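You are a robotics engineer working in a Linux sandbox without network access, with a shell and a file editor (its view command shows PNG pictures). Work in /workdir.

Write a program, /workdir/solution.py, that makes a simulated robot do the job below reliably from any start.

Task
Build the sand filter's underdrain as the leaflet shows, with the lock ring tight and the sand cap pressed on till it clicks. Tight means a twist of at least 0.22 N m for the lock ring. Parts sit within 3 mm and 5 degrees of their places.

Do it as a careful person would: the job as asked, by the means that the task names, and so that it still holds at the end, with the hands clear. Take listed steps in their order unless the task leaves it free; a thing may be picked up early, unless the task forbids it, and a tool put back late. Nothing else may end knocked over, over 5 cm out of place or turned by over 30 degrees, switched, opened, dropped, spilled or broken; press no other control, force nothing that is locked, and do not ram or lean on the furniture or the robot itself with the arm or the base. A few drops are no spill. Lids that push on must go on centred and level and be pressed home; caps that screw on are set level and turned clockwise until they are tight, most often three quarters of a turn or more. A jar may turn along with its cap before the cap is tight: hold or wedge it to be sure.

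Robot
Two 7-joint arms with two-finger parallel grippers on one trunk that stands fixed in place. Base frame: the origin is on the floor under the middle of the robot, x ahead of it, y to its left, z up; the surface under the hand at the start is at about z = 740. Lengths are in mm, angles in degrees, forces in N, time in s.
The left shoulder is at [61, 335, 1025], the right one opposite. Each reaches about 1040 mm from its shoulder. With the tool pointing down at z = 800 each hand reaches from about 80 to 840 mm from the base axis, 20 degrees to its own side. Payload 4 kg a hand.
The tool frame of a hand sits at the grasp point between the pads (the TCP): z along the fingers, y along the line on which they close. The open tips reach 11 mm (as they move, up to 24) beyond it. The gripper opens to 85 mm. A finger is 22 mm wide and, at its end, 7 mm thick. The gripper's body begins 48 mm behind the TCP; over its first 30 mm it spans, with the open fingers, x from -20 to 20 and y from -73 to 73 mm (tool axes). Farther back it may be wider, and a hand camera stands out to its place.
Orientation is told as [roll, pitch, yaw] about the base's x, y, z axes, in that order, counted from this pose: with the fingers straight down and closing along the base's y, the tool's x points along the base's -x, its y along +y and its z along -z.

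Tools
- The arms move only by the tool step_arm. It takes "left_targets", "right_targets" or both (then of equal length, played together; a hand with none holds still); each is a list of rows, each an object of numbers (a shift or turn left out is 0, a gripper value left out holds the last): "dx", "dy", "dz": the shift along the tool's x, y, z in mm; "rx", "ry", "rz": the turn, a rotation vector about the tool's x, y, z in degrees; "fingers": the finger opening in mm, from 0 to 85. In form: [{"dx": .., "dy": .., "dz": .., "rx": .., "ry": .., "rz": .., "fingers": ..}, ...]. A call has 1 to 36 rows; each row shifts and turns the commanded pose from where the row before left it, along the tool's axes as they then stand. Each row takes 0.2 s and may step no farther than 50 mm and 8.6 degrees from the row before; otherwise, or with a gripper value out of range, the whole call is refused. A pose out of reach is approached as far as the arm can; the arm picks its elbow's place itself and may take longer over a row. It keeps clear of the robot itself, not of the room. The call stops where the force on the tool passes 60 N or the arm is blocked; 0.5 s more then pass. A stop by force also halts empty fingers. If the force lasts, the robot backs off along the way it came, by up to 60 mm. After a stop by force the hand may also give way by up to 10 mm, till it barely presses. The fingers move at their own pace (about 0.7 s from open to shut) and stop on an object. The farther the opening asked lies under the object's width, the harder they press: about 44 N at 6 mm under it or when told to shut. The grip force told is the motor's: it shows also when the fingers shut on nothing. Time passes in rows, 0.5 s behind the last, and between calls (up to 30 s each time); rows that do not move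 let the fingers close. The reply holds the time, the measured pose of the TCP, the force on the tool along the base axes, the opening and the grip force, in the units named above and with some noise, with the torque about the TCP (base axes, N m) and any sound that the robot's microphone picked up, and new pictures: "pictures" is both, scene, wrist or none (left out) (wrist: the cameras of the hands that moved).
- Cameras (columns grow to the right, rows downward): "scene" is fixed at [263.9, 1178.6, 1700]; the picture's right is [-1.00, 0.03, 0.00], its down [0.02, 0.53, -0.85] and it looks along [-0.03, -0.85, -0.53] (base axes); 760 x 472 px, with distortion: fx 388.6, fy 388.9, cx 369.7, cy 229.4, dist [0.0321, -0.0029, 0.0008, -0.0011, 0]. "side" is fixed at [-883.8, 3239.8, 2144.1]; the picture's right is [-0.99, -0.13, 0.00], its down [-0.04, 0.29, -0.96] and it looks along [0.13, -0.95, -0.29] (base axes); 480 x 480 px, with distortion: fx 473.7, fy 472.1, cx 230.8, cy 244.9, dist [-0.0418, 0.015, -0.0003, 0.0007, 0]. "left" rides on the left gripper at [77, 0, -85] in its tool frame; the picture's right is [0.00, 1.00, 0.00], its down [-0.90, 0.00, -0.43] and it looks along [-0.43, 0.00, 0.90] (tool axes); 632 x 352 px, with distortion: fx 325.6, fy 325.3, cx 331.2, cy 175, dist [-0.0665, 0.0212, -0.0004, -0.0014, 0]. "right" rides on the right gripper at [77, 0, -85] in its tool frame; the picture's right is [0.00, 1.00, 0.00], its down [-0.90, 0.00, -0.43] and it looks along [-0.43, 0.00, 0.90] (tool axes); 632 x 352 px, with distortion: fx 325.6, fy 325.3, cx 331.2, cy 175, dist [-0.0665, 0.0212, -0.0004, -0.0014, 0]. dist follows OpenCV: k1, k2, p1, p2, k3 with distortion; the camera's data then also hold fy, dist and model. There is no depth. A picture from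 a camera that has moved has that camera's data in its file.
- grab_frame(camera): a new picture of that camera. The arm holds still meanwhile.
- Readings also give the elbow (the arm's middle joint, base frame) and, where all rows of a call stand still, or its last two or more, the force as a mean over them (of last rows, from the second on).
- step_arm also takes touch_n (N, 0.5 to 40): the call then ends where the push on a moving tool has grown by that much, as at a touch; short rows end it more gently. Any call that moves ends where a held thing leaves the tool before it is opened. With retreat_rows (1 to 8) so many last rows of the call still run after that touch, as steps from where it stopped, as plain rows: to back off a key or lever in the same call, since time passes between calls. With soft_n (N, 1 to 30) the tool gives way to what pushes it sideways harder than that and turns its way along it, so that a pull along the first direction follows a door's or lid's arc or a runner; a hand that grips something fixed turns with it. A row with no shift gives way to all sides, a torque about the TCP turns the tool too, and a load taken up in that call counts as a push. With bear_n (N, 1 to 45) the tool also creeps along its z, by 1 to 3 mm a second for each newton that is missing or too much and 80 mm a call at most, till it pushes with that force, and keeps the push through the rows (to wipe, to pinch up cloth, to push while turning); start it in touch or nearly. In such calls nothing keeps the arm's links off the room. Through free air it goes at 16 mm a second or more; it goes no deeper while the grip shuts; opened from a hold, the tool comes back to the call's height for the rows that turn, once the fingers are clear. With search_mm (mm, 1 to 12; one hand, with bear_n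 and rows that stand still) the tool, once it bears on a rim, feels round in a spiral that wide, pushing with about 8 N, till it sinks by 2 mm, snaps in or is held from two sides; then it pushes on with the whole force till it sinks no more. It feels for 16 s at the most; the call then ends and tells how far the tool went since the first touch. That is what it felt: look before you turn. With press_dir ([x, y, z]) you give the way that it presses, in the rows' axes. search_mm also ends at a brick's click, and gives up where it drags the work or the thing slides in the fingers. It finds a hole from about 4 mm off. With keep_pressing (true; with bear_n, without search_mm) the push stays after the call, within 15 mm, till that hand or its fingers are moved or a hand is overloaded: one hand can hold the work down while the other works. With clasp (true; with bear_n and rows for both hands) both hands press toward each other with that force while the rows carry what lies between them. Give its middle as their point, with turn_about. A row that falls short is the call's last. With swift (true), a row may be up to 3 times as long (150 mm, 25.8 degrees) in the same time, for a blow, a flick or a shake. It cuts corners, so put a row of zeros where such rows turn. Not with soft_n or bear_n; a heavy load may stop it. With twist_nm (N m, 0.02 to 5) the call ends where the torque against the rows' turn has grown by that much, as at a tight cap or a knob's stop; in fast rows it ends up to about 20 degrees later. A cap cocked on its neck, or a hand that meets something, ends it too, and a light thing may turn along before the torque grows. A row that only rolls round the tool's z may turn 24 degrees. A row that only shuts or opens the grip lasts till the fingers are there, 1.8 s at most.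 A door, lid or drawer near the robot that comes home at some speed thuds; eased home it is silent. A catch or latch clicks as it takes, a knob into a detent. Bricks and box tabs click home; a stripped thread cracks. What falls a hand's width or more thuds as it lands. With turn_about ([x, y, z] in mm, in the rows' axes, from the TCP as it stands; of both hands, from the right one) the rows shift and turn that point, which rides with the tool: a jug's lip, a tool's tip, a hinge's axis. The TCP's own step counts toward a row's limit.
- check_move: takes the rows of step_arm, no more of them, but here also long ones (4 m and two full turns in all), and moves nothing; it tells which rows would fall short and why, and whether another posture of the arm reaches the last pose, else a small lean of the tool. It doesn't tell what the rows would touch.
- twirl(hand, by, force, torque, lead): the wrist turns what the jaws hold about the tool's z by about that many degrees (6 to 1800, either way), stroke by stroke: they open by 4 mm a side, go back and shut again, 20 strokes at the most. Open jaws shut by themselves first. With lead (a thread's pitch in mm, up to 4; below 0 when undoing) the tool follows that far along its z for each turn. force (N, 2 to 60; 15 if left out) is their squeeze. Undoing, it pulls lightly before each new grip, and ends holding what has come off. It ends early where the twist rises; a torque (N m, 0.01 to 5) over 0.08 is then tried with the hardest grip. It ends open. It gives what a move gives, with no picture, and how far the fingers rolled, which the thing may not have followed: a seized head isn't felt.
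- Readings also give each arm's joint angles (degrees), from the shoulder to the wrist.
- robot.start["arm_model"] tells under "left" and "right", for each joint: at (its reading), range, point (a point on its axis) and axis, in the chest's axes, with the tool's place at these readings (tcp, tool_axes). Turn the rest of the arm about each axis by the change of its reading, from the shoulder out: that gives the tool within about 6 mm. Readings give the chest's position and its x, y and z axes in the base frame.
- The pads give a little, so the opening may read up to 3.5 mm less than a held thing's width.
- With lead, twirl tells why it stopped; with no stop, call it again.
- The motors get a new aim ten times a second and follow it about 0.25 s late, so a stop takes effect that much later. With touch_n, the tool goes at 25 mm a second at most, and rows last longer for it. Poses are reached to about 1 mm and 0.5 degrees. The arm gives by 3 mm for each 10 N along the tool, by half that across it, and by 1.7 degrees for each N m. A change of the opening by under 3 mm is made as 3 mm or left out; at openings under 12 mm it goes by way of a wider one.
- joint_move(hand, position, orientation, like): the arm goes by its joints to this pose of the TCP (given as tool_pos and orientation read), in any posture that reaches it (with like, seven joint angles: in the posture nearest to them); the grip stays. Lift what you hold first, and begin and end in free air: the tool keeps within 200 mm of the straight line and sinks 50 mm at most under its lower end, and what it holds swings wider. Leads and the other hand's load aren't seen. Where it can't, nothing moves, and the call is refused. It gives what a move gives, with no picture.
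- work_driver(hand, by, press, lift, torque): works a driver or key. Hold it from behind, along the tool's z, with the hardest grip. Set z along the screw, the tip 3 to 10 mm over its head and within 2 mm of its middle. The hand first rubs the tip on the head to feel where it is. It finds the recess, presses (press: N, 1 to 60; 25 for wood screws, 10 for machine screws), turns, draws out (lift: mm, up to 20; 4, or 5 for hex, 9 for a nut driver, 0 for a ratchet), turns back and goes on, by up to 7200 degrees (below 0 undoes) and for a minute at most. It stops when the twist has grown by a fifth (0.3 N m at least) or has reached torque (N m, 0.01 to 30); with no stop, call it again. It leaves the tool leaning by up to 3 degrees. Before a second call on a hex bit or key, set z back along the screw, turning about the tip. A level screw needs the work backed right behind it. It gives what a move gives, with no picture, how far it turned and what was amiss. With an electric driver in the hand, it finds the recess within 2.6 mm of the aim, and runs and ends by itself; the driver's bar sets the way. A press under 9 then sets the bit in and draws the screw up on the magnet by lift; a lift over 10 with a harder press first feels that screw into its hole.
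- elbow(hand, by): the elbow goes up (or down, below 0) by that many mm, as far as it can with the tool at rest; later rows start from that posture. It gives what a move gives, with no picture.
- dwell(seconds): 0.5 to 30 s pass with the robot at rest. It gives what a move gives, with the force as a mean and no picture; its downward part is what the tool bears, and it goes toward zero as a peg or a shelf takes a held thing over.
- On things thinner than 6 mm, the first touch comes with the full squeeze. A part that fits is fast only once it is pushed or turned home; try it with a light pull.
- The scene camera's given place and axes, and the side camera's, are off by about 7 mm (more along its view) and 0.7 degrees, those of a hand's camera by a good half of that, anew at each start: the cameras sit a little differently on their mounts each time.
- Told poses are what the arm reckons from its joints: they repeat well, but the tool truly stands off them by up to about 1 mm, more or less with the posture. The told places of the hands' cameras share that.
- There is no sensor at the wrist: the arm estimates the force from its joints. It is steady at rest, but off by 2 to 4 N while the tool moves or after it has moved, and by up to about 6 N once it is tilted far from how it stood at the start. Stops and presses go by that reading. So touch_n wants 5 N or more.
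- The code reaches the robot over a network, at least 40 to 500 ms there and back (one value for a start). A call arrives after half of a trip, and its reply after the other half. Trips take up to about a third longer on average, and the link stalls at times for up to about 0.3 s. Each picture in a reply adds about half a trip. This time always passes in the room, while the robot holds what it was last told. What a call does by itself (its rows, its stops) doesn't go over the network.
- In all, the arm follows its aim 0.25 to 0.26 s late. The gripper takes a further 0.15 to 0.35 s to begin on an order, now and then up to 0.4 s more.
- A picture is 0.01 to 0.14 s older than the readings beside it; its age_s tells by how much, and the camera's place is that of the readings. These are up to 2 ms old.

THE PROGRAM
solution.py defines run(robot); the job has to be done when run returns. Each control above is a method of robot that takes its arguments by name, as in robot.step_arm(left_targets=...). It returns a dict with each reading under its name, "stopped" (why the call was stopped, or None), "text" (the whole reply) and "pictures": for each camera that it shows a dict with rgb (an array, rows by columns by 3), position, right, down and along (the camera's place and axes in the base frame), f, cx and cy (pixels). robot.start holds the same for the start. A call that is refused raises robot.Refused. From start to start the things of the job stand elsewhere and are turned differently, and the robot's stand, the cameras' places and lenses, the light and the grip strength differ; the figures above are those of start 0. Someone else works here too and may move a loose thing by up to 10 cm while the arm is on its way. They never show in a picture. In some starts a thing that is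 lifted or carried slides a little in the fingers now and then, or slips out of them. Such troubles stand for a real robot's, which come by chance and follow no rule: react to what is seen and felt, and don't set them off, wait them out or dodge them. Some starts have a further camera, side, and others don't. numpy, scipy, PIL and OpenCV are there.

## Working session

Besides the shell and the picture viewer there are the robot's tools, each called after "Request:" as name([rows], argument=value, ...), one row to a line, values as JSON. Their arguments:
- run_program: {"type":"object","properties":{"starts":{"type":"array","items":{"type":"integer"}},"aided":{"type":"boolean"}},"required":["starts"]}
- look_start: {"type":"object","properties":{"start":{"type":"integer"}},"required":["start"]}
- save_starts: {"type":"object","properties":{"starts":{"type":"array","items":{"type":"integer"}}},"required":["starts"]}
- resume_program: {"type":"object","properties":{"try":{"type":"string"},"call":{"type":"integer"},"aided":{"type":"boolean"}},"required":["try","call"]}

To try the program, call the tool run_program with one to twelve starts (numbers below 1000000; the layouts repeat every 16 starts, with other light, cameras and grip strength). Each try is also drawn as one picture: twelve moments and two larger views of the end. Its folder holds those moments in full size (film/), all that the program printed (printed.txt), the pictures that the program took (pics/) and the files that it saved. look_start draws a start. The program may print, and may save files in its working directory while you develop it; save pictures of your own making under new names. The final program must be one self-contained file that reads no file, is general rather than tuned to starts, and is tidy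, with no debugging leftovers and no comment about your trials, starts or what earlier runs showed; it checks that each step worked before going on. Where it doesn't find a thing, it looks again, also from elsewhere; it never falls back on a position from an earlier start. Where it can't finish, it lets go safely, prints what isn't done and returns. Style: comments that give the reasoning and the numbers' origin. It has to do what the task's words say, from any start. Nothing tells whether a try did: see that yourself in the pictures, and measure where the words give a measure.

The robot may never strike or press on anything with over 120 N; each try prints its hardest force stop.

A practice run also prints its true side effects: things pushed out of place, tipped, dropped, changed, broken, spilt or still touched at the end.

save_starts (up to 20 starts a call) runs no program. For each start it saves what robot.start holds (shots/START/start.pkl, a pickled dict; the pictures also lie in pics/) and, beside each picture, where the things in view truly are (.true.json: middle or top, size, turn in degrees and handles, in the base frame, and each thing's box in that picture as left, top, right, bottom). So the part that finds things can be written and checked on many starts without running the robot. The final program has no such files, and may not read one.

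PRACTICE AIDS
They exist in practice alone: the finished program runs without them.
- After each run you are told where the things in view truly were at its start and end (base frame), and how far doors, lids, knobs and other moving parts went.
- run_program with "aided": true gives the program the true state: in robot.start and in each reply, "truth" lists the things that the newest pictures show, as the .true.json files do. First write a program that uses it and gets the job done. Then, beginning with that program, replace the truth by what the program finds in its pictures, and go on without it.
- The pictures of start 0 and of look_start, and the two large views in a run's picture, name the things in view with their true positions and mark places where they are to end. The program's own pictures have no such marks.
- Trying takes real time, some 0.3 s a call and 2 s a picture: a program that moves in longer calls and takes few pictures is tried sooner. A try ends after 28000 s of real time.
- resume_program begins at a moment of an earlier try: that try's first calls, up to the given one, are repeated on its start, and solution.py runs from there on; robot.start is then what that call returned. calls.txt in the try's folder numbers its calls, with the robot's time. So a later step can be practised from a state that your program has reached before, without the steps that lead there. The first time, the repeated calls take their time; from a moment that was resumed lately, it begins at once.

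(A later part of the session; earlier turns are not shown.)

```bash
cd /workdir && cat src/70_hands.py
```

```text
# ---------------------------------------------------------------------------
# Moving about, finding things, picking them up and setting them down.
# ---------------------------------------------------------------------------

class Hands:
    """Both arms, of which one works at a time."""

    def __init__(self, robot):
        self.robot = robot
        self.arms = self.left, self.right = Arm(robot, "left"), Arm(robot, "right")
        self.world = World()
        self.working = None
        self.misses = []                        # grasps that didn't work
        self.searches = 0
        self.prepared = False

    def other(self, arm):
        return self.left if arm is self.right else self.right

    def travel(self, arm, target, fingers=None, but=()):
        """Take the hand to a pose by the lowest way that clears everything."""
        other = self.other(arm)
        points = np.vstack([self.world.obstacles(but=(arm.held, *but)), carry(other.tool, box_cloud(hand_boxes(other.opening)))])
        opening = max(arm.opening, fingers or 0)

        def gap_at(p):
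            low = lowest(hand_boxes(opening), p)
            if arm.held is not None:
                low = min(low, carry(p @ arm.grip, arm.held.kind.cloud)[:, 2].min())
            return min(clearance(arm, p, opening, points), low - self.world.table)

        # Things are known to a few mm, so 20 is ample; near its ends a way can't be clearer than they are.
        wanted = np.clip(min(gap_at(arm.aim), gap_at(target)) - 1, 0.5, 20)
        for other_way in (False, True):
            best = (-np.inf, None)
            for height in np.arange(min(arm.aim[2, 3], target[2, 3]), max(1130, arm.aim[2, 3] + 1), 25):
                route = arm.route(target, height, other_way)
                halves = [blend(a, b, 0.5) for a, b in zip([arm.aim] + route, route)]
                gap = min(map(gap_at, route + halves))
                if gap >= best[0]:
                    best = gap, route
                if gap >= wanted:
                    break
            stop = arm.follow(best[1] + [target], fingers)
            if stop:
                raise Setback("%s hand: %s" % (arm.side, stop))
            if arm.is_at(target, 5, 3):
                return
            arm.raise_elbow()
        raise Setback("the %s hand can't get there" % arm.side)

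    def park(self, arm):
        """Out of the other arm's way and above the leaflet's height."""
        place = pose((330, arm.sign * 520, self.world.table + 330), arm.aim[:3, :3])
        if norm(arm.aim[:3, 3] - place[:3, 3]) > 10:
            yaw = lean_and_yaw(arm.aim[:3, :3])[1]
            turned = [pose(place[:3, 3], tool_axes(yaw + d)) for d in (0, 30, -30, 60, -60)]
            self.travel(arm, next(p for p in turned if abs(arm.twist(p)) < 155))
            arm.raise_elbow()

    def overview(self, arm, shift=0.0, spin=0.0):
        """Pictures of this arm's half of the table, from higher than anything on it.

        The last looks straight down before the leaflet, against which white parts don't show from the front."""
        pictures = []
        for x, y, yaw, pitch in ((500, 60, 0, -8), (330, 420, 40, 6), (540, 400, 40, -10), (400, 250, 40, -3),
                                 (460, 230, 180, 18), (770, 200, 180, 25)):
            place = pose((x + shift, arm.sign * (y + shift), self.world.table + 360), tool_axes(arm.sign * (yaw + spin), pitch))
            self.travel(arm, arm.within_reach(place), fingers=85)
            pictures.append(arm.look())
        return pictures

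    def survey(self):
        pictures = {}
        self.park(self.right)
        for arm in self.arms:
            pictures[arm] = self.overview(arm)
            self.park(arm)
        everything = pictures[self.left] + pictures[self.right]
        self.world.map_table(everything)
        self.world.map_leaflet(everything)
        for picture in everything:
            self.world.observe(picture)
        return pictures

    def calibrate(self, arm, pictures):
        """Look at a cluster of parts from all round, leaning both ways, and solve for the camera's mount."""
        parts = [t.middle for t in self.world.others(None) if t.kind in PARTS and t.kind is not PIPE]
        points = self.world.obstacles()
        spots = [np.array([x, arm.sign * y, self.world.table]) for x in range(420, 621, 40) for y in range(60, 341, 40)]
        spots.sort(key=lambda s: -sum(np.exp(-(norm(p - s) / 150) ** 2) for p in parts))
        for spot in spots[:12:4]:
            for twist, pitch in ((140, 0), (85, -28), (30, 20), (-30, -25), (-85, 20), (-140, -5)):
                yaw = heading(spot - arm.shoulder) + 180 - twist
                for distance in range(130, 331, 25):
                    view = backed(pose(spot, tool_axes(yaw, pitch)), distance)
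                    if arm.reaches(view) and clearance(arm, view, 85, points) >= 35:
                        self.travel(arm, view, fingers=85)
                        pictures.append(arm.look())
                        break
            if self.world.calibrate(arm, pictures):
                return self.park(arm)
        raise Setback("the %s camera's mount couldn't be measured" % arm.side)

    def prepare(self):
        pictures = self.survey()
        for arm in self.arms:
            self.calibrate(arm, pictures[arm])
        everything = pictures[self.left][:6] + pictures[self.right][:6]
        self.world.border = None
        self.world.map_table(everything)
        self.world.map_leaflet(everything)
        for arm in self.arms:
            for picture in pictures[arm]:
                self.world.observe(picture)
        self.prepared = True

    def use(self, arm):
        if self.working not in (None, arm):
            self.park(self.working)
        self.working = arm
        self.world.set_table(arm.table)
        return arm

    def look(self, arm):
        picture = arm.look()
        self.world.observe(picture, skip=[arm.held])
        return picture

    def best_grasp(self, thing, grasps, arms=None, max_lean=np.inf):
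        """The least awkward of these grasps that is in reach and clear of the other things, or None."""
        points = self.world.obstacles(but=[thing])
        best = None
        for lean, tool, width in sorted(grasps(thing, self.world.table), key=lambda grasp: grasp[0]):
            for arm in (arms or self.arms) if lean <= max_lean and (best is None or 2 * lean < best.cost) else ():
                twist, way = abs(arm.twist(tool)), (tool, backed(tool, 35), viewpoint(tool))
                if twist > 160 or not all(map(arm.reaches, way)) or headroom(arm, tool, width + 16) < 7:
                    continue
                cost = 2 * lean + 0.02 * twist + 0.2 * max(twist - 120, 0) + 6 * (arm is not self.working)
                cost += 15 * sum(miss.arm is arm and alike(miss.tool, tool, 20, 40) for miss in self.misses)
                for play in (16, 8):            # how much wider than the thing the fingers come down
                    if best is None or cost < best.cost:
                        gap = min(clearance(arm, p, width + play, points) for p in way)
                        total = cost + (16 - play) + 3 * max(12 - gap, 0)
                        if gap > 2 and (best is None or total < best.cost):
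                            best = Grasp(total, arm, tool, width, width + play)
        return best

    def any_grasp(self, thing):
        return thing.ready(self.world.table) and self.best_grasp(thing, usual_grasps) or self.best_grasp(thing, odd_grasps)

    @staticmethod
    def come_down(arm, tool):
        """Bring the open fingers round a thing, the last 45 mm along their own line."""
        if arm.follow(straight(arm.aim, backed(tool, 45)) + straight(backed(tool, 45), tool, 15), touch_n=8):
            raise Setback("the fingers met something on their way down")
        if not arm.is_at(tool, 1.0, 1.0):
            arm.settle(tool, 0.8)

    def pick(self, thing, grasp):
        arm, kind = self.use(grasp.arm), thing.kind
        planned, relative = thing.pose, inverse(thing.pose) @ grasp.tool
        log('PICK', kind.name, thing.middle, arm.side, 'cost', grasp.cost, 'rpy', np.round(to_rpy(grasp.tool[:3, :3])), 'twist', arm.twist(grasp.tool)) #D
        self.misses.append(grasp)               # until it has worked
        self.travel(arm, viewpoint(grasp.tool), fingers=grasp.opening)
        arm.raise_elbow()
        if thing not in self.world.observe(arm.look()):
            thing.doubt = max(thing.doubt, 30.0)
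        if thing.doubt or not alike(planned, thing.pose, 10, 10):
            raise Setback("the %s isn't where it was" % kind.name)
        tool = thing.pose @ relative
        self.come_down(arm, tool)
        # It may have been moved while the hand came down. This slanting view is less exact than
        # the one from above, so it serves as the reference for later views of the held thing.
        fit = refine([arm.look()], kind, thing.pose, (4, 2, 4, 0.3, 6, 2), arm.tool[:3, :3], self.world.others(thing))
        log('   at grasp', fit.support, fit.share, 'shift', (carry(fit.pose, kind.middle) - thing.middle) @ arm.tool[:3, :3], turn_vector(fit.pose[:3, :3] @ thing.pose[:3, :3].T) @ arm.tool[:3, :3], 'in tool', (inverse(arm.tool) @ thing.pose)[:3, 3], 'q', arm.joints) #D
        if fit.support < 0.55 or norm(carry(fit.pose, kind.middle) - thing.middle) > 4:
            raise Setback("the %s isn't between the fingers" % kind.name)
        arm.bias = inverse(arm.tool) @ fit.pose @ inverse(thing.pose) @ arm.tool
        arm.set_fingers(grasp.width - 11)
        log('   closed', arm.opening, arm.reply[arm.side + '_finger_force'], arm.force) #D
        if not grasp.width - 6 < arm.opening < grasp.width + 2:
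            raise Setback("the fingers didn't close on the %s" % kind.name)
        arm.hold(thing, thing.pose)
        arm.pinched = arm.opening
        self.expect(arm.nudge(Z * 25))
        self.misses.pop()
        return arm

    @staticmethod
    def expect(stop):
        if stop:
            raise Setback(stop)

    def check_grip(self, arm, picture):
        """See how the held thing sits now. Between flat pads it can only slide, or turn about the closing line."""
        thing, axes = arm.held, arm.tool[:3, :3]
        pinch = arm.tool @ pose(Z * (tip_reach(arm.opening) - 8))

        def fit_from(*motion):
            start = moved(arm.tool @ arm.bias @ arm.grip, pinch, np.array(motion))
            fit = refine([picture], thing.kind, start, (4, 1, 4, 0.3, 6, 0.3), axes)
            return fit._replace(pose=arm.tool @ inverse(arm.tool @ arm.bias) @ fit.pose)

        fit = fit_from(0, 0, 0, 0, 0, 0)
        if fit.support < 0.9:
            tried = [fit_from(0, 0, slide, 0, swivel, 0) for slide in (0, 3, 6, 10) for swivel in (0, -6, 6, -14, 14)]
            fit = max(tried, key=lambda f: f.support - 0.002 * norm(f.pose[:3, 3] - thing.pose[:3, 3]))
        d = inverse(arm.tool) @ fit.pose @ inverse(arm.grip) #D
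        log('   grip', arm.grip[:3, 3], 'free', fit.support, fit.share, (carry(fit.pose, thing.kind.middle) - thing.middle) @ axes, turn_vector(d[:3, :3]), arm.opening) #D
        if fit.support < 0.5:
            raise Setback("the %s isn't in the fingers as it was taken" % thing.kind.name)
        arm.hold(thing, fit.pose)

    def lower(self, arm, depth, touch=7):
        """Go down until the load is taken or depth is passed. Returns how far the tool got."""
        start = arm.tool[2, 3]
        stop = arm.nudge(-Z * depth, step=4, touch_n=touch)
        if stop and "changed by as much" not in stop:
            raise Setback(stop)
        return start - arm.tool[2, 3]

    def let_go(self, arm):
        thing, arm.held = arm.held, None
        arm.set_fingers(arm.opening + (8 if thing.kind.aside else 14))
        self.expect(arm.follow(straight(arm.aim, backed(arm.aim, 45), 15)
                               + straight(backed(arm.aim, 45), arm.within_reach(viewpoint(arm.aim)))))

    def set_down(self, arm, at, checked=True):
        thing = arm.held
        self.travel(arm, shifted(at, Z * 25) @ inverse(arm.grip))
        if checked:
            self.check_grip(arm, self.look(arm))
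            if thing_clearance(thing.kind, at, self.world.obstacles(but=[thing])) < 4:
                raise Setback("the place for the %s is taken" % thing.kind.name)
            if thing.kind is PIPE:              # it topples from 8 degrees on
                self.expect(arm.go(shifted(at, Z * 25) @ inverse(arm.grip)))
        pads = lowest(hand_boxes(arm.opening)[:2], arm.tool) - self.world.table
        got = self.lower(arm, min(32, pads + 1, headroom(arm, arm.tool, arm.opening + 14) - 5))
        log('   set down', got, thing.pose[:3, 3], 'wanted', at[:3, 3], 'tilt', thing.tilt) #D
        thing.settle(self.world.table)
        self.let_go(arm)
        self.look(arm)

    def drag(self, thing):
        """Where no grasp has room, the shut fingers stand in the thing's hole or on its top, and draw it clear."""
        world, points = self.world, self.world.obstacles(but=[thing])
        ways = [level(a) * 60 for a in range(0, 360, 15) if world.room_on_table(thing.middle + level(a) * 60) > thing.kind.size]
        way = max(ways, key=lambda w: sum(thing_clearance(thing.kind, shifted(thing.pose, w * s), points) for s in (0.2, 0.5, 1)),
                  default=np.zeros(3))
        point = np.append(thing.middle[:2], thing.cloud[:, 2].max() + tip_reach(0))
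        tools = [(arm, pose(point, tool_axes(yaw))) for arm in self.arms for yaw in range(0, 360, 30)]
        gap, arm, tool = max(((min(clearance(arm, shifted(tool, s), 0, points, 15) for s in (-Z * 8, way)) - abs(arm.twist(tool)) / 99, arm, tool)
                              for arm, tool in tools if arm.reaches(tool) and arm.reaches(shifted(tool, way))),
                             key=lambda option: option[0], default=(-1, None, None))
        log('DRAG', thing.kind.name, thing.middle, way, gap) #D
        if gap < 0:
            raise Setback("the fingers can't get at the %s" % thing.kind.name)
        self.travel(self.use(arm), backed(tool, 20), fingers=0)
        depth = lowest(hand_boxes(0), arm.tool) - world.table - 4
        if self.lower(arm, depth) < depth - 2:
            arm.nudge(-Z * 2.5)                 # about 6 N, for the tips to take it along
        arm.nudge(way, step=8)
        thing.pose, thing.doubt = shifted(thing.pose, way), 60.0
        self.expect(arm.nudge(Z * 60))

    def withdraw(self, arm):
        """Take stock of what a hand holds after a setback, and draw it back till it is clear of everything."""
        arm.rest()
        thing = arm.held
        if thing is not None and arm.opening < arm.pinched - 5:
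            print("The %s slipped out of the fingers." % thing.kind.name)
            arm.held, thing.doubt = None, 100.0
            thing.settle(self.world.table)
        elif thing is None and arm.opening > 3 and arm.squeeze > 3:
            arm.set_fingers(arm.opening + 14)
        points = self.world.obstacles(but=[arm.held])
        way = -arm.aim[:3, 2] if arm.held is None else Z
        clear = [d for d in range(0, 151, 10) if clearance(arm, shifted(arm.aim, way * d), arm.opening, points) > 12]
        distance = max(min(clear, default=150), self.world.table + 70 - arm.aim[2, 3])
        if distance > 0:
            arm.go(arm.within_reach(shifted(arm.aim, way * distance)), 15)

    def look_round(self, thing):
        """Three pictures of the place where a thing was last seen."""
        arm = self.use(min(self.arms, key=lambda a: abs(norm((thing.middle - a.shoulder)[:2]) - 450) + 150 * (a is not self.working)))
        toward, middle, pictures = heading(thing.middle - arm.shoulder), thing.middle, []
        up = max(self.world.table + 290 - middle[2], 150)
        for twist in np.copysign(110, arm.twist(arm.tool)) * np.array([1, 0, -1]) + wrap(self.searches * 23, 60):
            axes = tool_axes(toward + 180 - twist)
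            self.travel(arm, arm.within_reach(pose(middle + up * (Z + axes[:, 0] / 4), axes)), fingers=85)
            pictures.append(self.look(arm))
        return pictures

    def search(self):
        """Look for what is missing: first round where it was last seen, then over the whole table."""
        for thing in self.world.things:
            if thing.doubt:
                self.world.locate(thing, self.look_round(thing))
        self.searches += 1                      # each search looks from other places
        for arm in self.arms:
            if self.world.missing():
                pictures = self.overview(self.use(arm), wrap(self.searches * 47, 120), self.searches * 17 % 40)
                for picture in pictures:
                    self.world.observe(picture)
                for thing in self.world.things:
                    if thing.doubt:
                        self.world.locate(thing, pictures)
        if self.world.missing():
            raise Setback("not found: " + ", ".join(kind.name for kind in self.world.missing()))
```

```bash
cd /workdir && sed -n 1,330p src/80_job.py
```

```text
# ---------------------------------------------------------------------------
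# The job.
# ---------------------------------------------------------------------------

STAR = 134.0                                    # from the hub's axis to the laterals' ends
WEDGE = 108.0                                   # from the hub's axis to where the laterals are held back
THREAD, LEAD = 55.0, 3.0                        # where the lock ring meets its thread, and its travel in one turn
TIGHT = 0.32                                    # N m: the 0.22 asked for, and ample for the reading's error of 0.07
# A lateral swings about its neck, 42 from its middle, and the neck has 0.75 of play:
# up to this angle its middle stays within the 3 mm allowed.
SKEW = 3.0
PATIENCE = 14                                   # steps in a row that may bring the job no further


def slots(hub):
    """The laterals' poses round a hub: knob inside the wall, collar outside, lying on the table."""
    return [hub @ pose(level(a) * (STAR - 50) + Z * 14, turn(Z * a) @ turn(Y * 90)) for a in range(0, 360, 45)]


def slot_tool(slot):
    """The tool pose that holds a lateral in a slot, with the camera over the hub."""
    return pose(slot[:3, 3] + Z * (tip_reach(LATERAL.width) - 11), tool_axes(heading(slot[:3, 2])))


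class Job(Hands):
    def __init__(self, robot):
        super().__init__(robot)
        self.site = None                        # the hub's pose for the building
        self.tight = self.clicked = self.straight = False

    def loose(self, *kinds):
        return [t for t in self.world.things if not t.built_in and t.kind in (kinds or PARTS)]

    def in_star(self, thing, centre):
        """In the way of a lateral or, if it is tall, of the hand that brings one."""
        spare = 45 if thing.cloud[:, 2].max() > self.world.table + 40 else 12
        return np.linalg.norm(thing.cloud[:, :2] - centre[:2], axis=1).min() < STAR + spare

    def choose_site(self):
        """A place that both hands reach, with room for the laterals and the fewest things to be cleared off it."""
        world, hub = self.world, self.world.one(HUB)
        fixed = [t for t in world.things if t.kind not in PARTS]
        places = [np.array([x, y, world.table]) for x in range(380, 640, 10) for y in range(-200, 201, 10)]
        best = np.inf, None
        for place in places:
            # The highest that a hand gets is over the pipe's top, or holding the pipe over the hub.
            top = pose(place + Z * 270, DOWN)
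            # The left hand is to reach every notch; the farthest lies straight away from its shoulder.
            far = pose(place + level(heading(place - self.left.shoulder)) * (STAR - 50) + Z * 70, DOWN)
            spans = [norm(self.left.wrist(far))] + [norm(arm.wrist(top)) for arm in self.arms]
            short = max(STAR + 10 - world.room_on_table(place), max(spans) - FARTHEST + 15)
            if short > 20 or any(self.in_star(t, place) for t in fixed):
                continue
            cost = max(short, 0) + norm(place - hub.pose[:3, 3]) / 1000 + abs(place[0] - 500) / 500 + abs(place[1]) / 500
            for thing in self.loose():
                if thing is not hub and self.in_star(thing, place):
                    under_hub = thing_clearance(HUB, pose(place), thing.cloud) < 15
                    cost += 2 if thing.kind is PIPE else 0.3 if thing.kind is LATERAL and not under_hub else 1
            if cost < best[0]:
                best = cost, place
        if best[1] is None:
            raise Setback("there is no room to build")
        # The last joint can't turn the camera toward the elbow, so no notch should point straight away from it.
        self.site = min((pose(best[1], turn(Z * yaw)) for yaw in range(0, 45, 3)),
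                        key=lambda site: max(abs(self.left.twist(slot_tool(slot))) for slot in slots(site)))
        log('SITE', best[0], self.site[:3, 3], heading(self.site[:3, 0]), [round(self.left.twist(slot_tool(s))) for s in slots(self.site)]) #D

    @staticmethod
    def can_put(arm, at, points, gap):
        thing, tool = arm.held, at @ inverse(arm.grip)
        return (arm.reaches(tool, 10) and arm.reaches(viewpoint(tool)) and abs(arm.twist(tool)) < 140
                and thing_clearance(thing.kind, at, points) >= gap
                and clearance(arm, tool, arm.opening + 14, points) >= gap / 2)

    def free_spot(self, arm, taker=None):
        """The nearest pose off the site where the held thing can be set down, and taken again from straight above.

        If the hand can't lean far enough to set it right, it goes as far as it can."""
        world, thing, kind, taker = self.world, arm.held, arm.held.kind, taker or arm
        points, centre = world.obstacles(but=[thing]), self.site[:3, 3]
        places = [np.array([x, y, world.table]) for x in range(300, 801, 20) for y in range(-600, 601, 20)]
        places = [p for p in places if world.room_on_table(p) > kind.size + 10 and norm(p - centre) > STAR]
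        rooms = [(p, np.linalg.norm(points[:, :2] - p[:2], axis=1).min()) for p in sorted(places, key=lambda p: norm(p - thing.middle))]
        right, yaw = righting_pitch(kind, arm.grip[:3, 2]), lean_and_yaw(arm.aim[:3, :3])[1]

        def put(place, pitch, spin=0):
            return kind.laid(place, tool_axes(yaw + spin, pitch) @ arm.grip[:3, :3])

        pitches = [p for p in np.linspace(right, 0, int(abs(right) / 2) + 1)
                   if headroom(arm, put(centre, p) @ inverse(arm.grip), arm.opening + 14) > 7]
        for pitch, gap in product(pitches[::5], (35, 20, 10)):
            for place in (p for p, room in rooms if room > kind.radius + gap):
                for spin in (0, 30, -30, 60, -60, 90, -90, 120, -120, 150, -150, 180):
                    at = put(place, pitch, spin)
                    if self.can_put(arm, at, points, gap):
                        there = Thing(kind, at)
                        there.settle(world.table)
                        again = next(usual_grasps(there, world.table))[1]
                        if (not self.in_star(there, centre + unit(place - centre) * 15)
                                and taker.reaches(again, 25) and (kind is not LATERAL or abs(taker.twist(again)) < 140)):
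                            log('   spot', place, 'pitch', pitch, 'of', right, 'spin', spin, 'gap', gap) #D
                            return at
        raise Setback("there is no room to set the %s down" % kind.name)

    def relocate(self, things, taker=None):
        """Move the first of these things that the fingers can get at to a free spot, or else what lies next to it."""
        neighbours = sorted((t for t in self.loose() if norm(t.middle - things[0].middle) < t.kind.size + things[0].kind.size + 25),
                            key=lambda t: norm(t.middle - things[0].middle))
        for thing in things + neighbours:
            grasp, ready = self.any_grasp(thing), thing.ready(self.world.table)
            if grasp:
                arm = self.pick(thing, grasp)
                log('RELOCATE') #D
                self.set_down(arm, self.free_spot(arm, taker))
                if not ready:                   # how it has settled is looked at afresh
                    thing.doubt = 30.0
                return None
        return self.drag(things[0])

    def place_hub(self):
        hub = self.world.one(HUB)
        for thing in self.loose():
            if thing is not hub and self.in_star(thing, self.site[:3, 3]):
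                if thing.kind is not LATERAL or thing_clearance(HUB, self.site, thing.cloud) < 12:
                    return self.relocate([thing])
        grasp = self.best_grasp(hub, usual_grasps)
        if grasp is None:
            return self.relocate([hub])
        arm, points = self.pick(hub, grasp), self.world.obstacles(but=[hub])
        poses = sorted((self.site @ pose(rotation=turn(Z * a)) for a in range(0, 360, 45)),
                       key=lambda p: norm(turn_vector(p[:3, :3] @ hub.pose[:3, :3].T)))
        poses = [p for p in poses if self.can_put(arm, p, points, 8)]
        self.set_down(arm, poses[0] if poses else self.free_spot(arm))
        hub.built_in = bool(poses) and not hub.doubt and norm(hub.pose[:3, 3] - self.site[:3, 3]) < 10
        return None

    def built(self, kind):
        return next((t for t in self.world.all(kind) if t.built_in), None)

    def refit(self, pictures, thing, kind=None):
        """Refit one built-in part, or a feature of it, and move all that is built in along with it."""
        kind, others = kind or thing.kind, self.world.others(thing)
        fit = refine(pictures, kind, thing.pose, others=others, reaches=(5, 3, 2, 1.5, 1.5))
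        if fit.support < 0.6 and kind is thing.kind:
            start = slide(pictures[0], kind, thing.pose, evidence(pictures[0], kind), 110)[1]
            fit = max(fit, refine(pictures, kind, start, others=others), key=lambda f: f.support)
        change = fit.pose @ inverse(thing.pose)
        log('   refit', kind.name, fit.support, fit.share, fit.pose[:3, 3], 'moved', fit.pose[:3, 3] - thing.pose[:3, 3], heading(change[:3, 0])) #D
        if fit.support < 0.4:                   # the hub's black edges on black bring it down to 0.7 as it is
            raise Setback("the %s isn't where it was" % kind.name)
        shift = norm(fit.pose[:3, 3] - thing.pose[:3, 3])
        for other in self.world.things:
            if other.built_in:
                other.pose = change @ other.pose
        if self.built(LATERAL):
            self.site = self.world.one(HUB).pose
        if shift > 12:
            self.world.one(HUB).built_in = bool(self.built(LATERAL))      # a bare hub is put back on the site
            raise Setback("the hub has been moved")

    def find_hub(self, pictures):
        """The hub slides easily, so it is looked for each time, by the parts of it that still show."""
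        hub = self.world.one(HUB)
        self.refit(pictures, self.built(LOCK) or self.built(COVER) or hub)
        if not self.built(LOCK) and not self.loose(LATERAL):
            self.refit(pictures, hub, MOUTH)    # what the next part goes over; the cover has a millimetre of play
        return hub

    def find_laterals(self, pictures):
        """Refit the laterals under the cover, and from their necks the hub's turn. Returns those that were seen."""
        hub, laterals, seen = self.world.one(HUB), self.world.all(LATERAL), []
        spokes = np.array([level(a) * r + Z * 20 for a in range(0, 360, 45) for r in range(60, 130, 8)])

        def white(yaw):
            points = carry(hub.pose, spokes @ turn(Z * yaw).T)
            return sum(np.isin(p.class_at(p.project(points)), (WHITE, GREY)).sum() for p in pictures)

        yaws = np.arange(-22.5, 22.5, 1.5)
        counts = np.array([white(yaw) for yaw in yaws])
        yaw = heading(sum(level(8 * a) for a in yaws[counts > 0.7 * counts.max()])) / 8
        hub.pose = hub.pose @ pose(rotation=turn(Z * yaw))
        for lateral, slot in zip(laterals, slots(hub.pose)):
            lateral.pose = slot
        for lateral in laterals:
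            fit = refine(pictures, LATERAL, lateral.pose, others=self.world.others(lateral), reaches=(6, 4, 3, 2, 1.5))
            if fit.support > 0.65 and fit.share > 0.6:
                lateral.pose = fit.pose
                seen.append(lateral)
        if seen:
            necks = [heading(carry(inverse(hub.pose) @ t.pose, Z * -42)) for t in seen]
            hub.pose = hub.pose @ pose(rotation=turn(Z * np.median(wrap(np.array(necks), 45))))
        log('   laterals', len(seen), heading(hub.pose[:3, 0]), [np.round(self.off_slot(t)[1:], 1) for t in seen]) #D
        return seen

    def off_slot(self, lateral):
        """The slot nearest to a lateral, and how many mm and degrees it lies off that."""
        slot = min(slots(self.world.one(HUB).pose), key=lambda s: norm(s[:3, 3] - lateral.middle))
        return slot, norm(lateral.middle - slot[:3, 3]), wrap(heading(lateral.axis) - heading(slot[:3, 2]))

    def slip_in(self, arm, slot):
        """Lower the held lateral into its notch. The wall has only 0.7 mm of play between collar and knob."""
        def at(up, out):
            return shifted(slot, Z * up + slot[:3, 2] * out) @ inverse(arm.grip)

        # The collar passes the wall first, well outside. Then the knob does, drawn inward.
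        arm.settle(at(26, 1.5))
        stop = arm.follow([at(22, 1.5), at(17, 1.5), at(17, -0.2), at(17, -0.2), at(12, -0.2), at(8, 0.2), at(6, 0.7)], touch_n=7)
        log('   mid', stop, (arm.held.middle - slot[:3, 3]) @ slot[:3, :3]) #D
        # The collar catches 3 mm over the table unless the knob is drawn up against the wall.
        for out in (0.7, 1.5, 2.3) if not stop else ():
            arm.follow([at(5, out), at(2, out), at(-1, out), at(-4, out)], touch_n=7)
            log('   down', (arm.held.middle - slot[:3, 3]) @ slot[:3, :3], arm.force, arm.joints) #D
            if arm.held.middle[2] < slot[2, 3] + 1.8:
                return
        raise Setback("a lateral didn't go into its notch")

    def add_lateral(self):
        world, hub = self.world, self.world.one(HUB)
        free = [n for n, slot in enumerate(slots(hub.pose))
                if not any(t.built_in and norm(t.middle - slot[:3, 3]) < 20 for t in world.all(LATERAL))]

        def blockers(n, gap=6):
            slot = slots(hub.pose)[n]
            return [t for t in self.loose() if thing_clearance(LATERAL, slot, t.cloud) < gap
                    or gap_to_boxes(hand_boxes(LATERAL.width + 14), carry(inverse(slot_tool(slot)), t.cloud)) < gap]

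        tools = [slot_tool(slot) for slot in slots(hub.pose)]
        able = [(arm, n) for arm in self.arms for n in free
                if arm.reaches(shifted(tools[n], Z * 40), -5) and abs(arm.twist(tools[n])) < 170]
        if not able:
            raise Setback("a notch is out of reach")
        options = []
        for lateral in self.loose(LATERAL):
            grasps_by = {arm: self.best_grasp(lateral, usual_grasps, [arm], max_lean=0) for arm in self.arms}
            for arm, n in able:
                grasp = grasps_by[arm]
                if grasp and blockers(n) in ([], [lateral]):
                    cost = grasp.cost + abs(arm.twist(tools[n]) - arm.twist(grasp.tool)) / 60 - 30 * self.in_star(lateral, hub.middle)
                    options.append((cost, lateral, grasp, n))
        if not options:
            in_the_way = [t for n in free for t in blockers(n) if t.kind is not LATERAL]
            return self.relocate(in_the_way + self.loose(LATERAL), able[0][0])
        _, lateral, grasp, n = min(options, key=lambda option: option[0])
        arm = self.pick(lateral, grasp)
        log('INSERT', n, 'twist', arm.twist(slot_tool(slots(hub.pose)[n]))) #D
        self.travel(arm, shifted(tools[n], Z * 40))
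        picture = self.look(arm)
        self.check_grip(arm, picture)
        slot = slots(self.find_hub([picture]).pose)[n]
        if blockers(n, 3) not in ([], [lateral]):
            raise Setback("something lies before the notch")
        self.slip_in(arm, slot)
        lateral.built_in = True
        self.let_go(arm)
        lateral.pose = slot
        fit = world.track(arm.look(), lateral)[0]
        log('   seated', fit.support, fit.share, (fit.pose[:3, 3] - slot[:3, 3]) @ slot[:3, :3], angle_between(fit.pose[:3, 2], slot[:3, 2])) #D
        if fit.support < 0.55 or not alike(fit.pose, slot, 6, 9):
            lateral.built_in, lateral.doubt = False, 30.0
            raise Setback("a lateral doesn't lie in its notch")

    def line_up(self, arm, twist):
        """Look at the spigot or the pipe from just beside the held part. Returns the frame at its top."""
        kind, post = arm.held.kind, self.built(PIPE) or self.built(HUB)
        top = carry(post.pose, Z * post.kind.length)
        views = {a: pose(top + level(a) * (kind.radius + 18) + Z * 22, turn(Z * a)) @ inverse(arm.grip) for a in range(0, 360, 10)}
        yaw = min(views, key=lambda a: (not arm.reaches(views[a]), abs(arm.twist(views[a]) - twist)))
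        self.travel(arm, views[yaw])
        picture = arm.look()
        self.check_grip(arm, picture)
        if post.kind is HUB:
            self.find_hub([picture])
        else:
            self.find_pipe([picture])
        return pose(carry(post.pose, Z * post.kind.length), swing(Z, post.axis) @ turn(Z * yaw))

    def find_pipe(self, pictures):
        """The pipe may lean a little in the bore."""
        pipe = self.built(PIPE)
        fit = refine(pictures, PIPE, pipe.pose, (3, 3, 0, 1, 1, 0), others=self.world.others(pipe), reaches=(8, 5, 3, 2, 1.5))
        log('   pipe', fit.support, fit.share, fit.pose[:3, 3] - self.world.one(HUB).pose[:3, 3], fit.pose[:3, 2] * 175) #D
        if fit.support < 0.5:
            raise Setback("the standpipe isn't where it was")
        pipe.pose = fit.pose

    def hook_seal(self, arm, top):
        """The inner finger fills the seal's hole, so the seal has to drop the last 22 mm. It only drops if no
        part of it lies on the rim: its far side is hooked over the spigot, drawn up against it, and levelled."""
        def at(out, up, tilt):
            return top @ pose((0, out, up), turn(X * -tilt)) @ inverse(arm.grip)

        # A tilt of 12 degrees puts the far side 3 mm under the rim and the near side 4 mm over it.
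        arm.settle(at(2, 9, 12))
        self.expect(arm.go(at(2, 0.5, 12), 4, touch_n=7))
        self.expect(arm.go(at(-1.2, 0.5, 12)))
        arm.follow([at(-0.9, -0.5, 8), at(-0.6, -1.5, 4), at(-0.3, -2.2, 2), at(-0.2, -3.5, 1)], touch_n=6)

    def press_seal(self, arm):
        """The seal may wedge aslant as it drops. The fingers straddle the spigot and push it home, crosswise if need be."""
        top = self.seat_of(SEAL, HUB.length + 12 + tip_reach(38))[:3, 3]
        yaw, depth = lean_and_yaw(arm.aim[:3, :3])[1], HUB.length + 12 - SEAL.seat - SEAL.length
        for spin in (0, np.copysign(90, arm.twist(arm.tool))):
            self.travel(arm, pose(top, tool_axes(yaw + spin)), fingers=38)
            arm.settle(pose(top, tool_axes(yaw + spin)), 0.8)
            got = self.lower(arm, depth, touch=9)
            log('   pressed seal', got, 'of', depth, arm.force) #D
            self.expect(arm.nudge(Z * got, step=15))
            if got > depth - 3:
                break
        self.expect(arm.go(viewpoint(backed(arm.aim, -12))))

    def thread_on(self, arm):
        """Lower the held part over the spigot or the pipe, or the pipe into the spigot, down to where it rests."""
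        thing, kind = arm.held, arm.held.kind
        rest = self.seat_of(kind)[2, 3]
        first = -140 if kind is LOCK else np.clip(arm.twist(arm.tool), -100, 100)
        # Further tries look from other sides, from where a picture errs in other ways.
        for twist in first - np.copysign((0, 70, 140), first):
            top = self.line_up(arm, twist)
            if kind is SEAL:
                return self.hook_seal(arm, top)
            drift = np.zeros(3)
            for aside in (0, 0, 1, -1):         # the play is under 1 mm, and the arm drifts by as much on its way down
                arm.settle(top @ pose(X * aside - drift + Z * 5) @ inverse(arm.grip))
                self.lower(arm, thing.pose[2, 3] - rest + 5)
                log('   lowered', carry(inverse(top), thing.pose[:3, 3]), 'height', thing.pose[2, 3] - self.world.table, 'seat', kind.seat, arm.force) #D
                if thing.pose[2, 3] < rest + 4:     # a held part's height is known to about 2.5 mm
                    return None
                drift = np.clip(drift + (carry(inverse(top), thing.pose[:3, 3]) - X * aside) * (0.7, 0.7, 0), -1, 1)
            self.expect(arm.nudge(Z * (top[2, 3] + 15 - thing.pose[2, 3]), step=10))
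```

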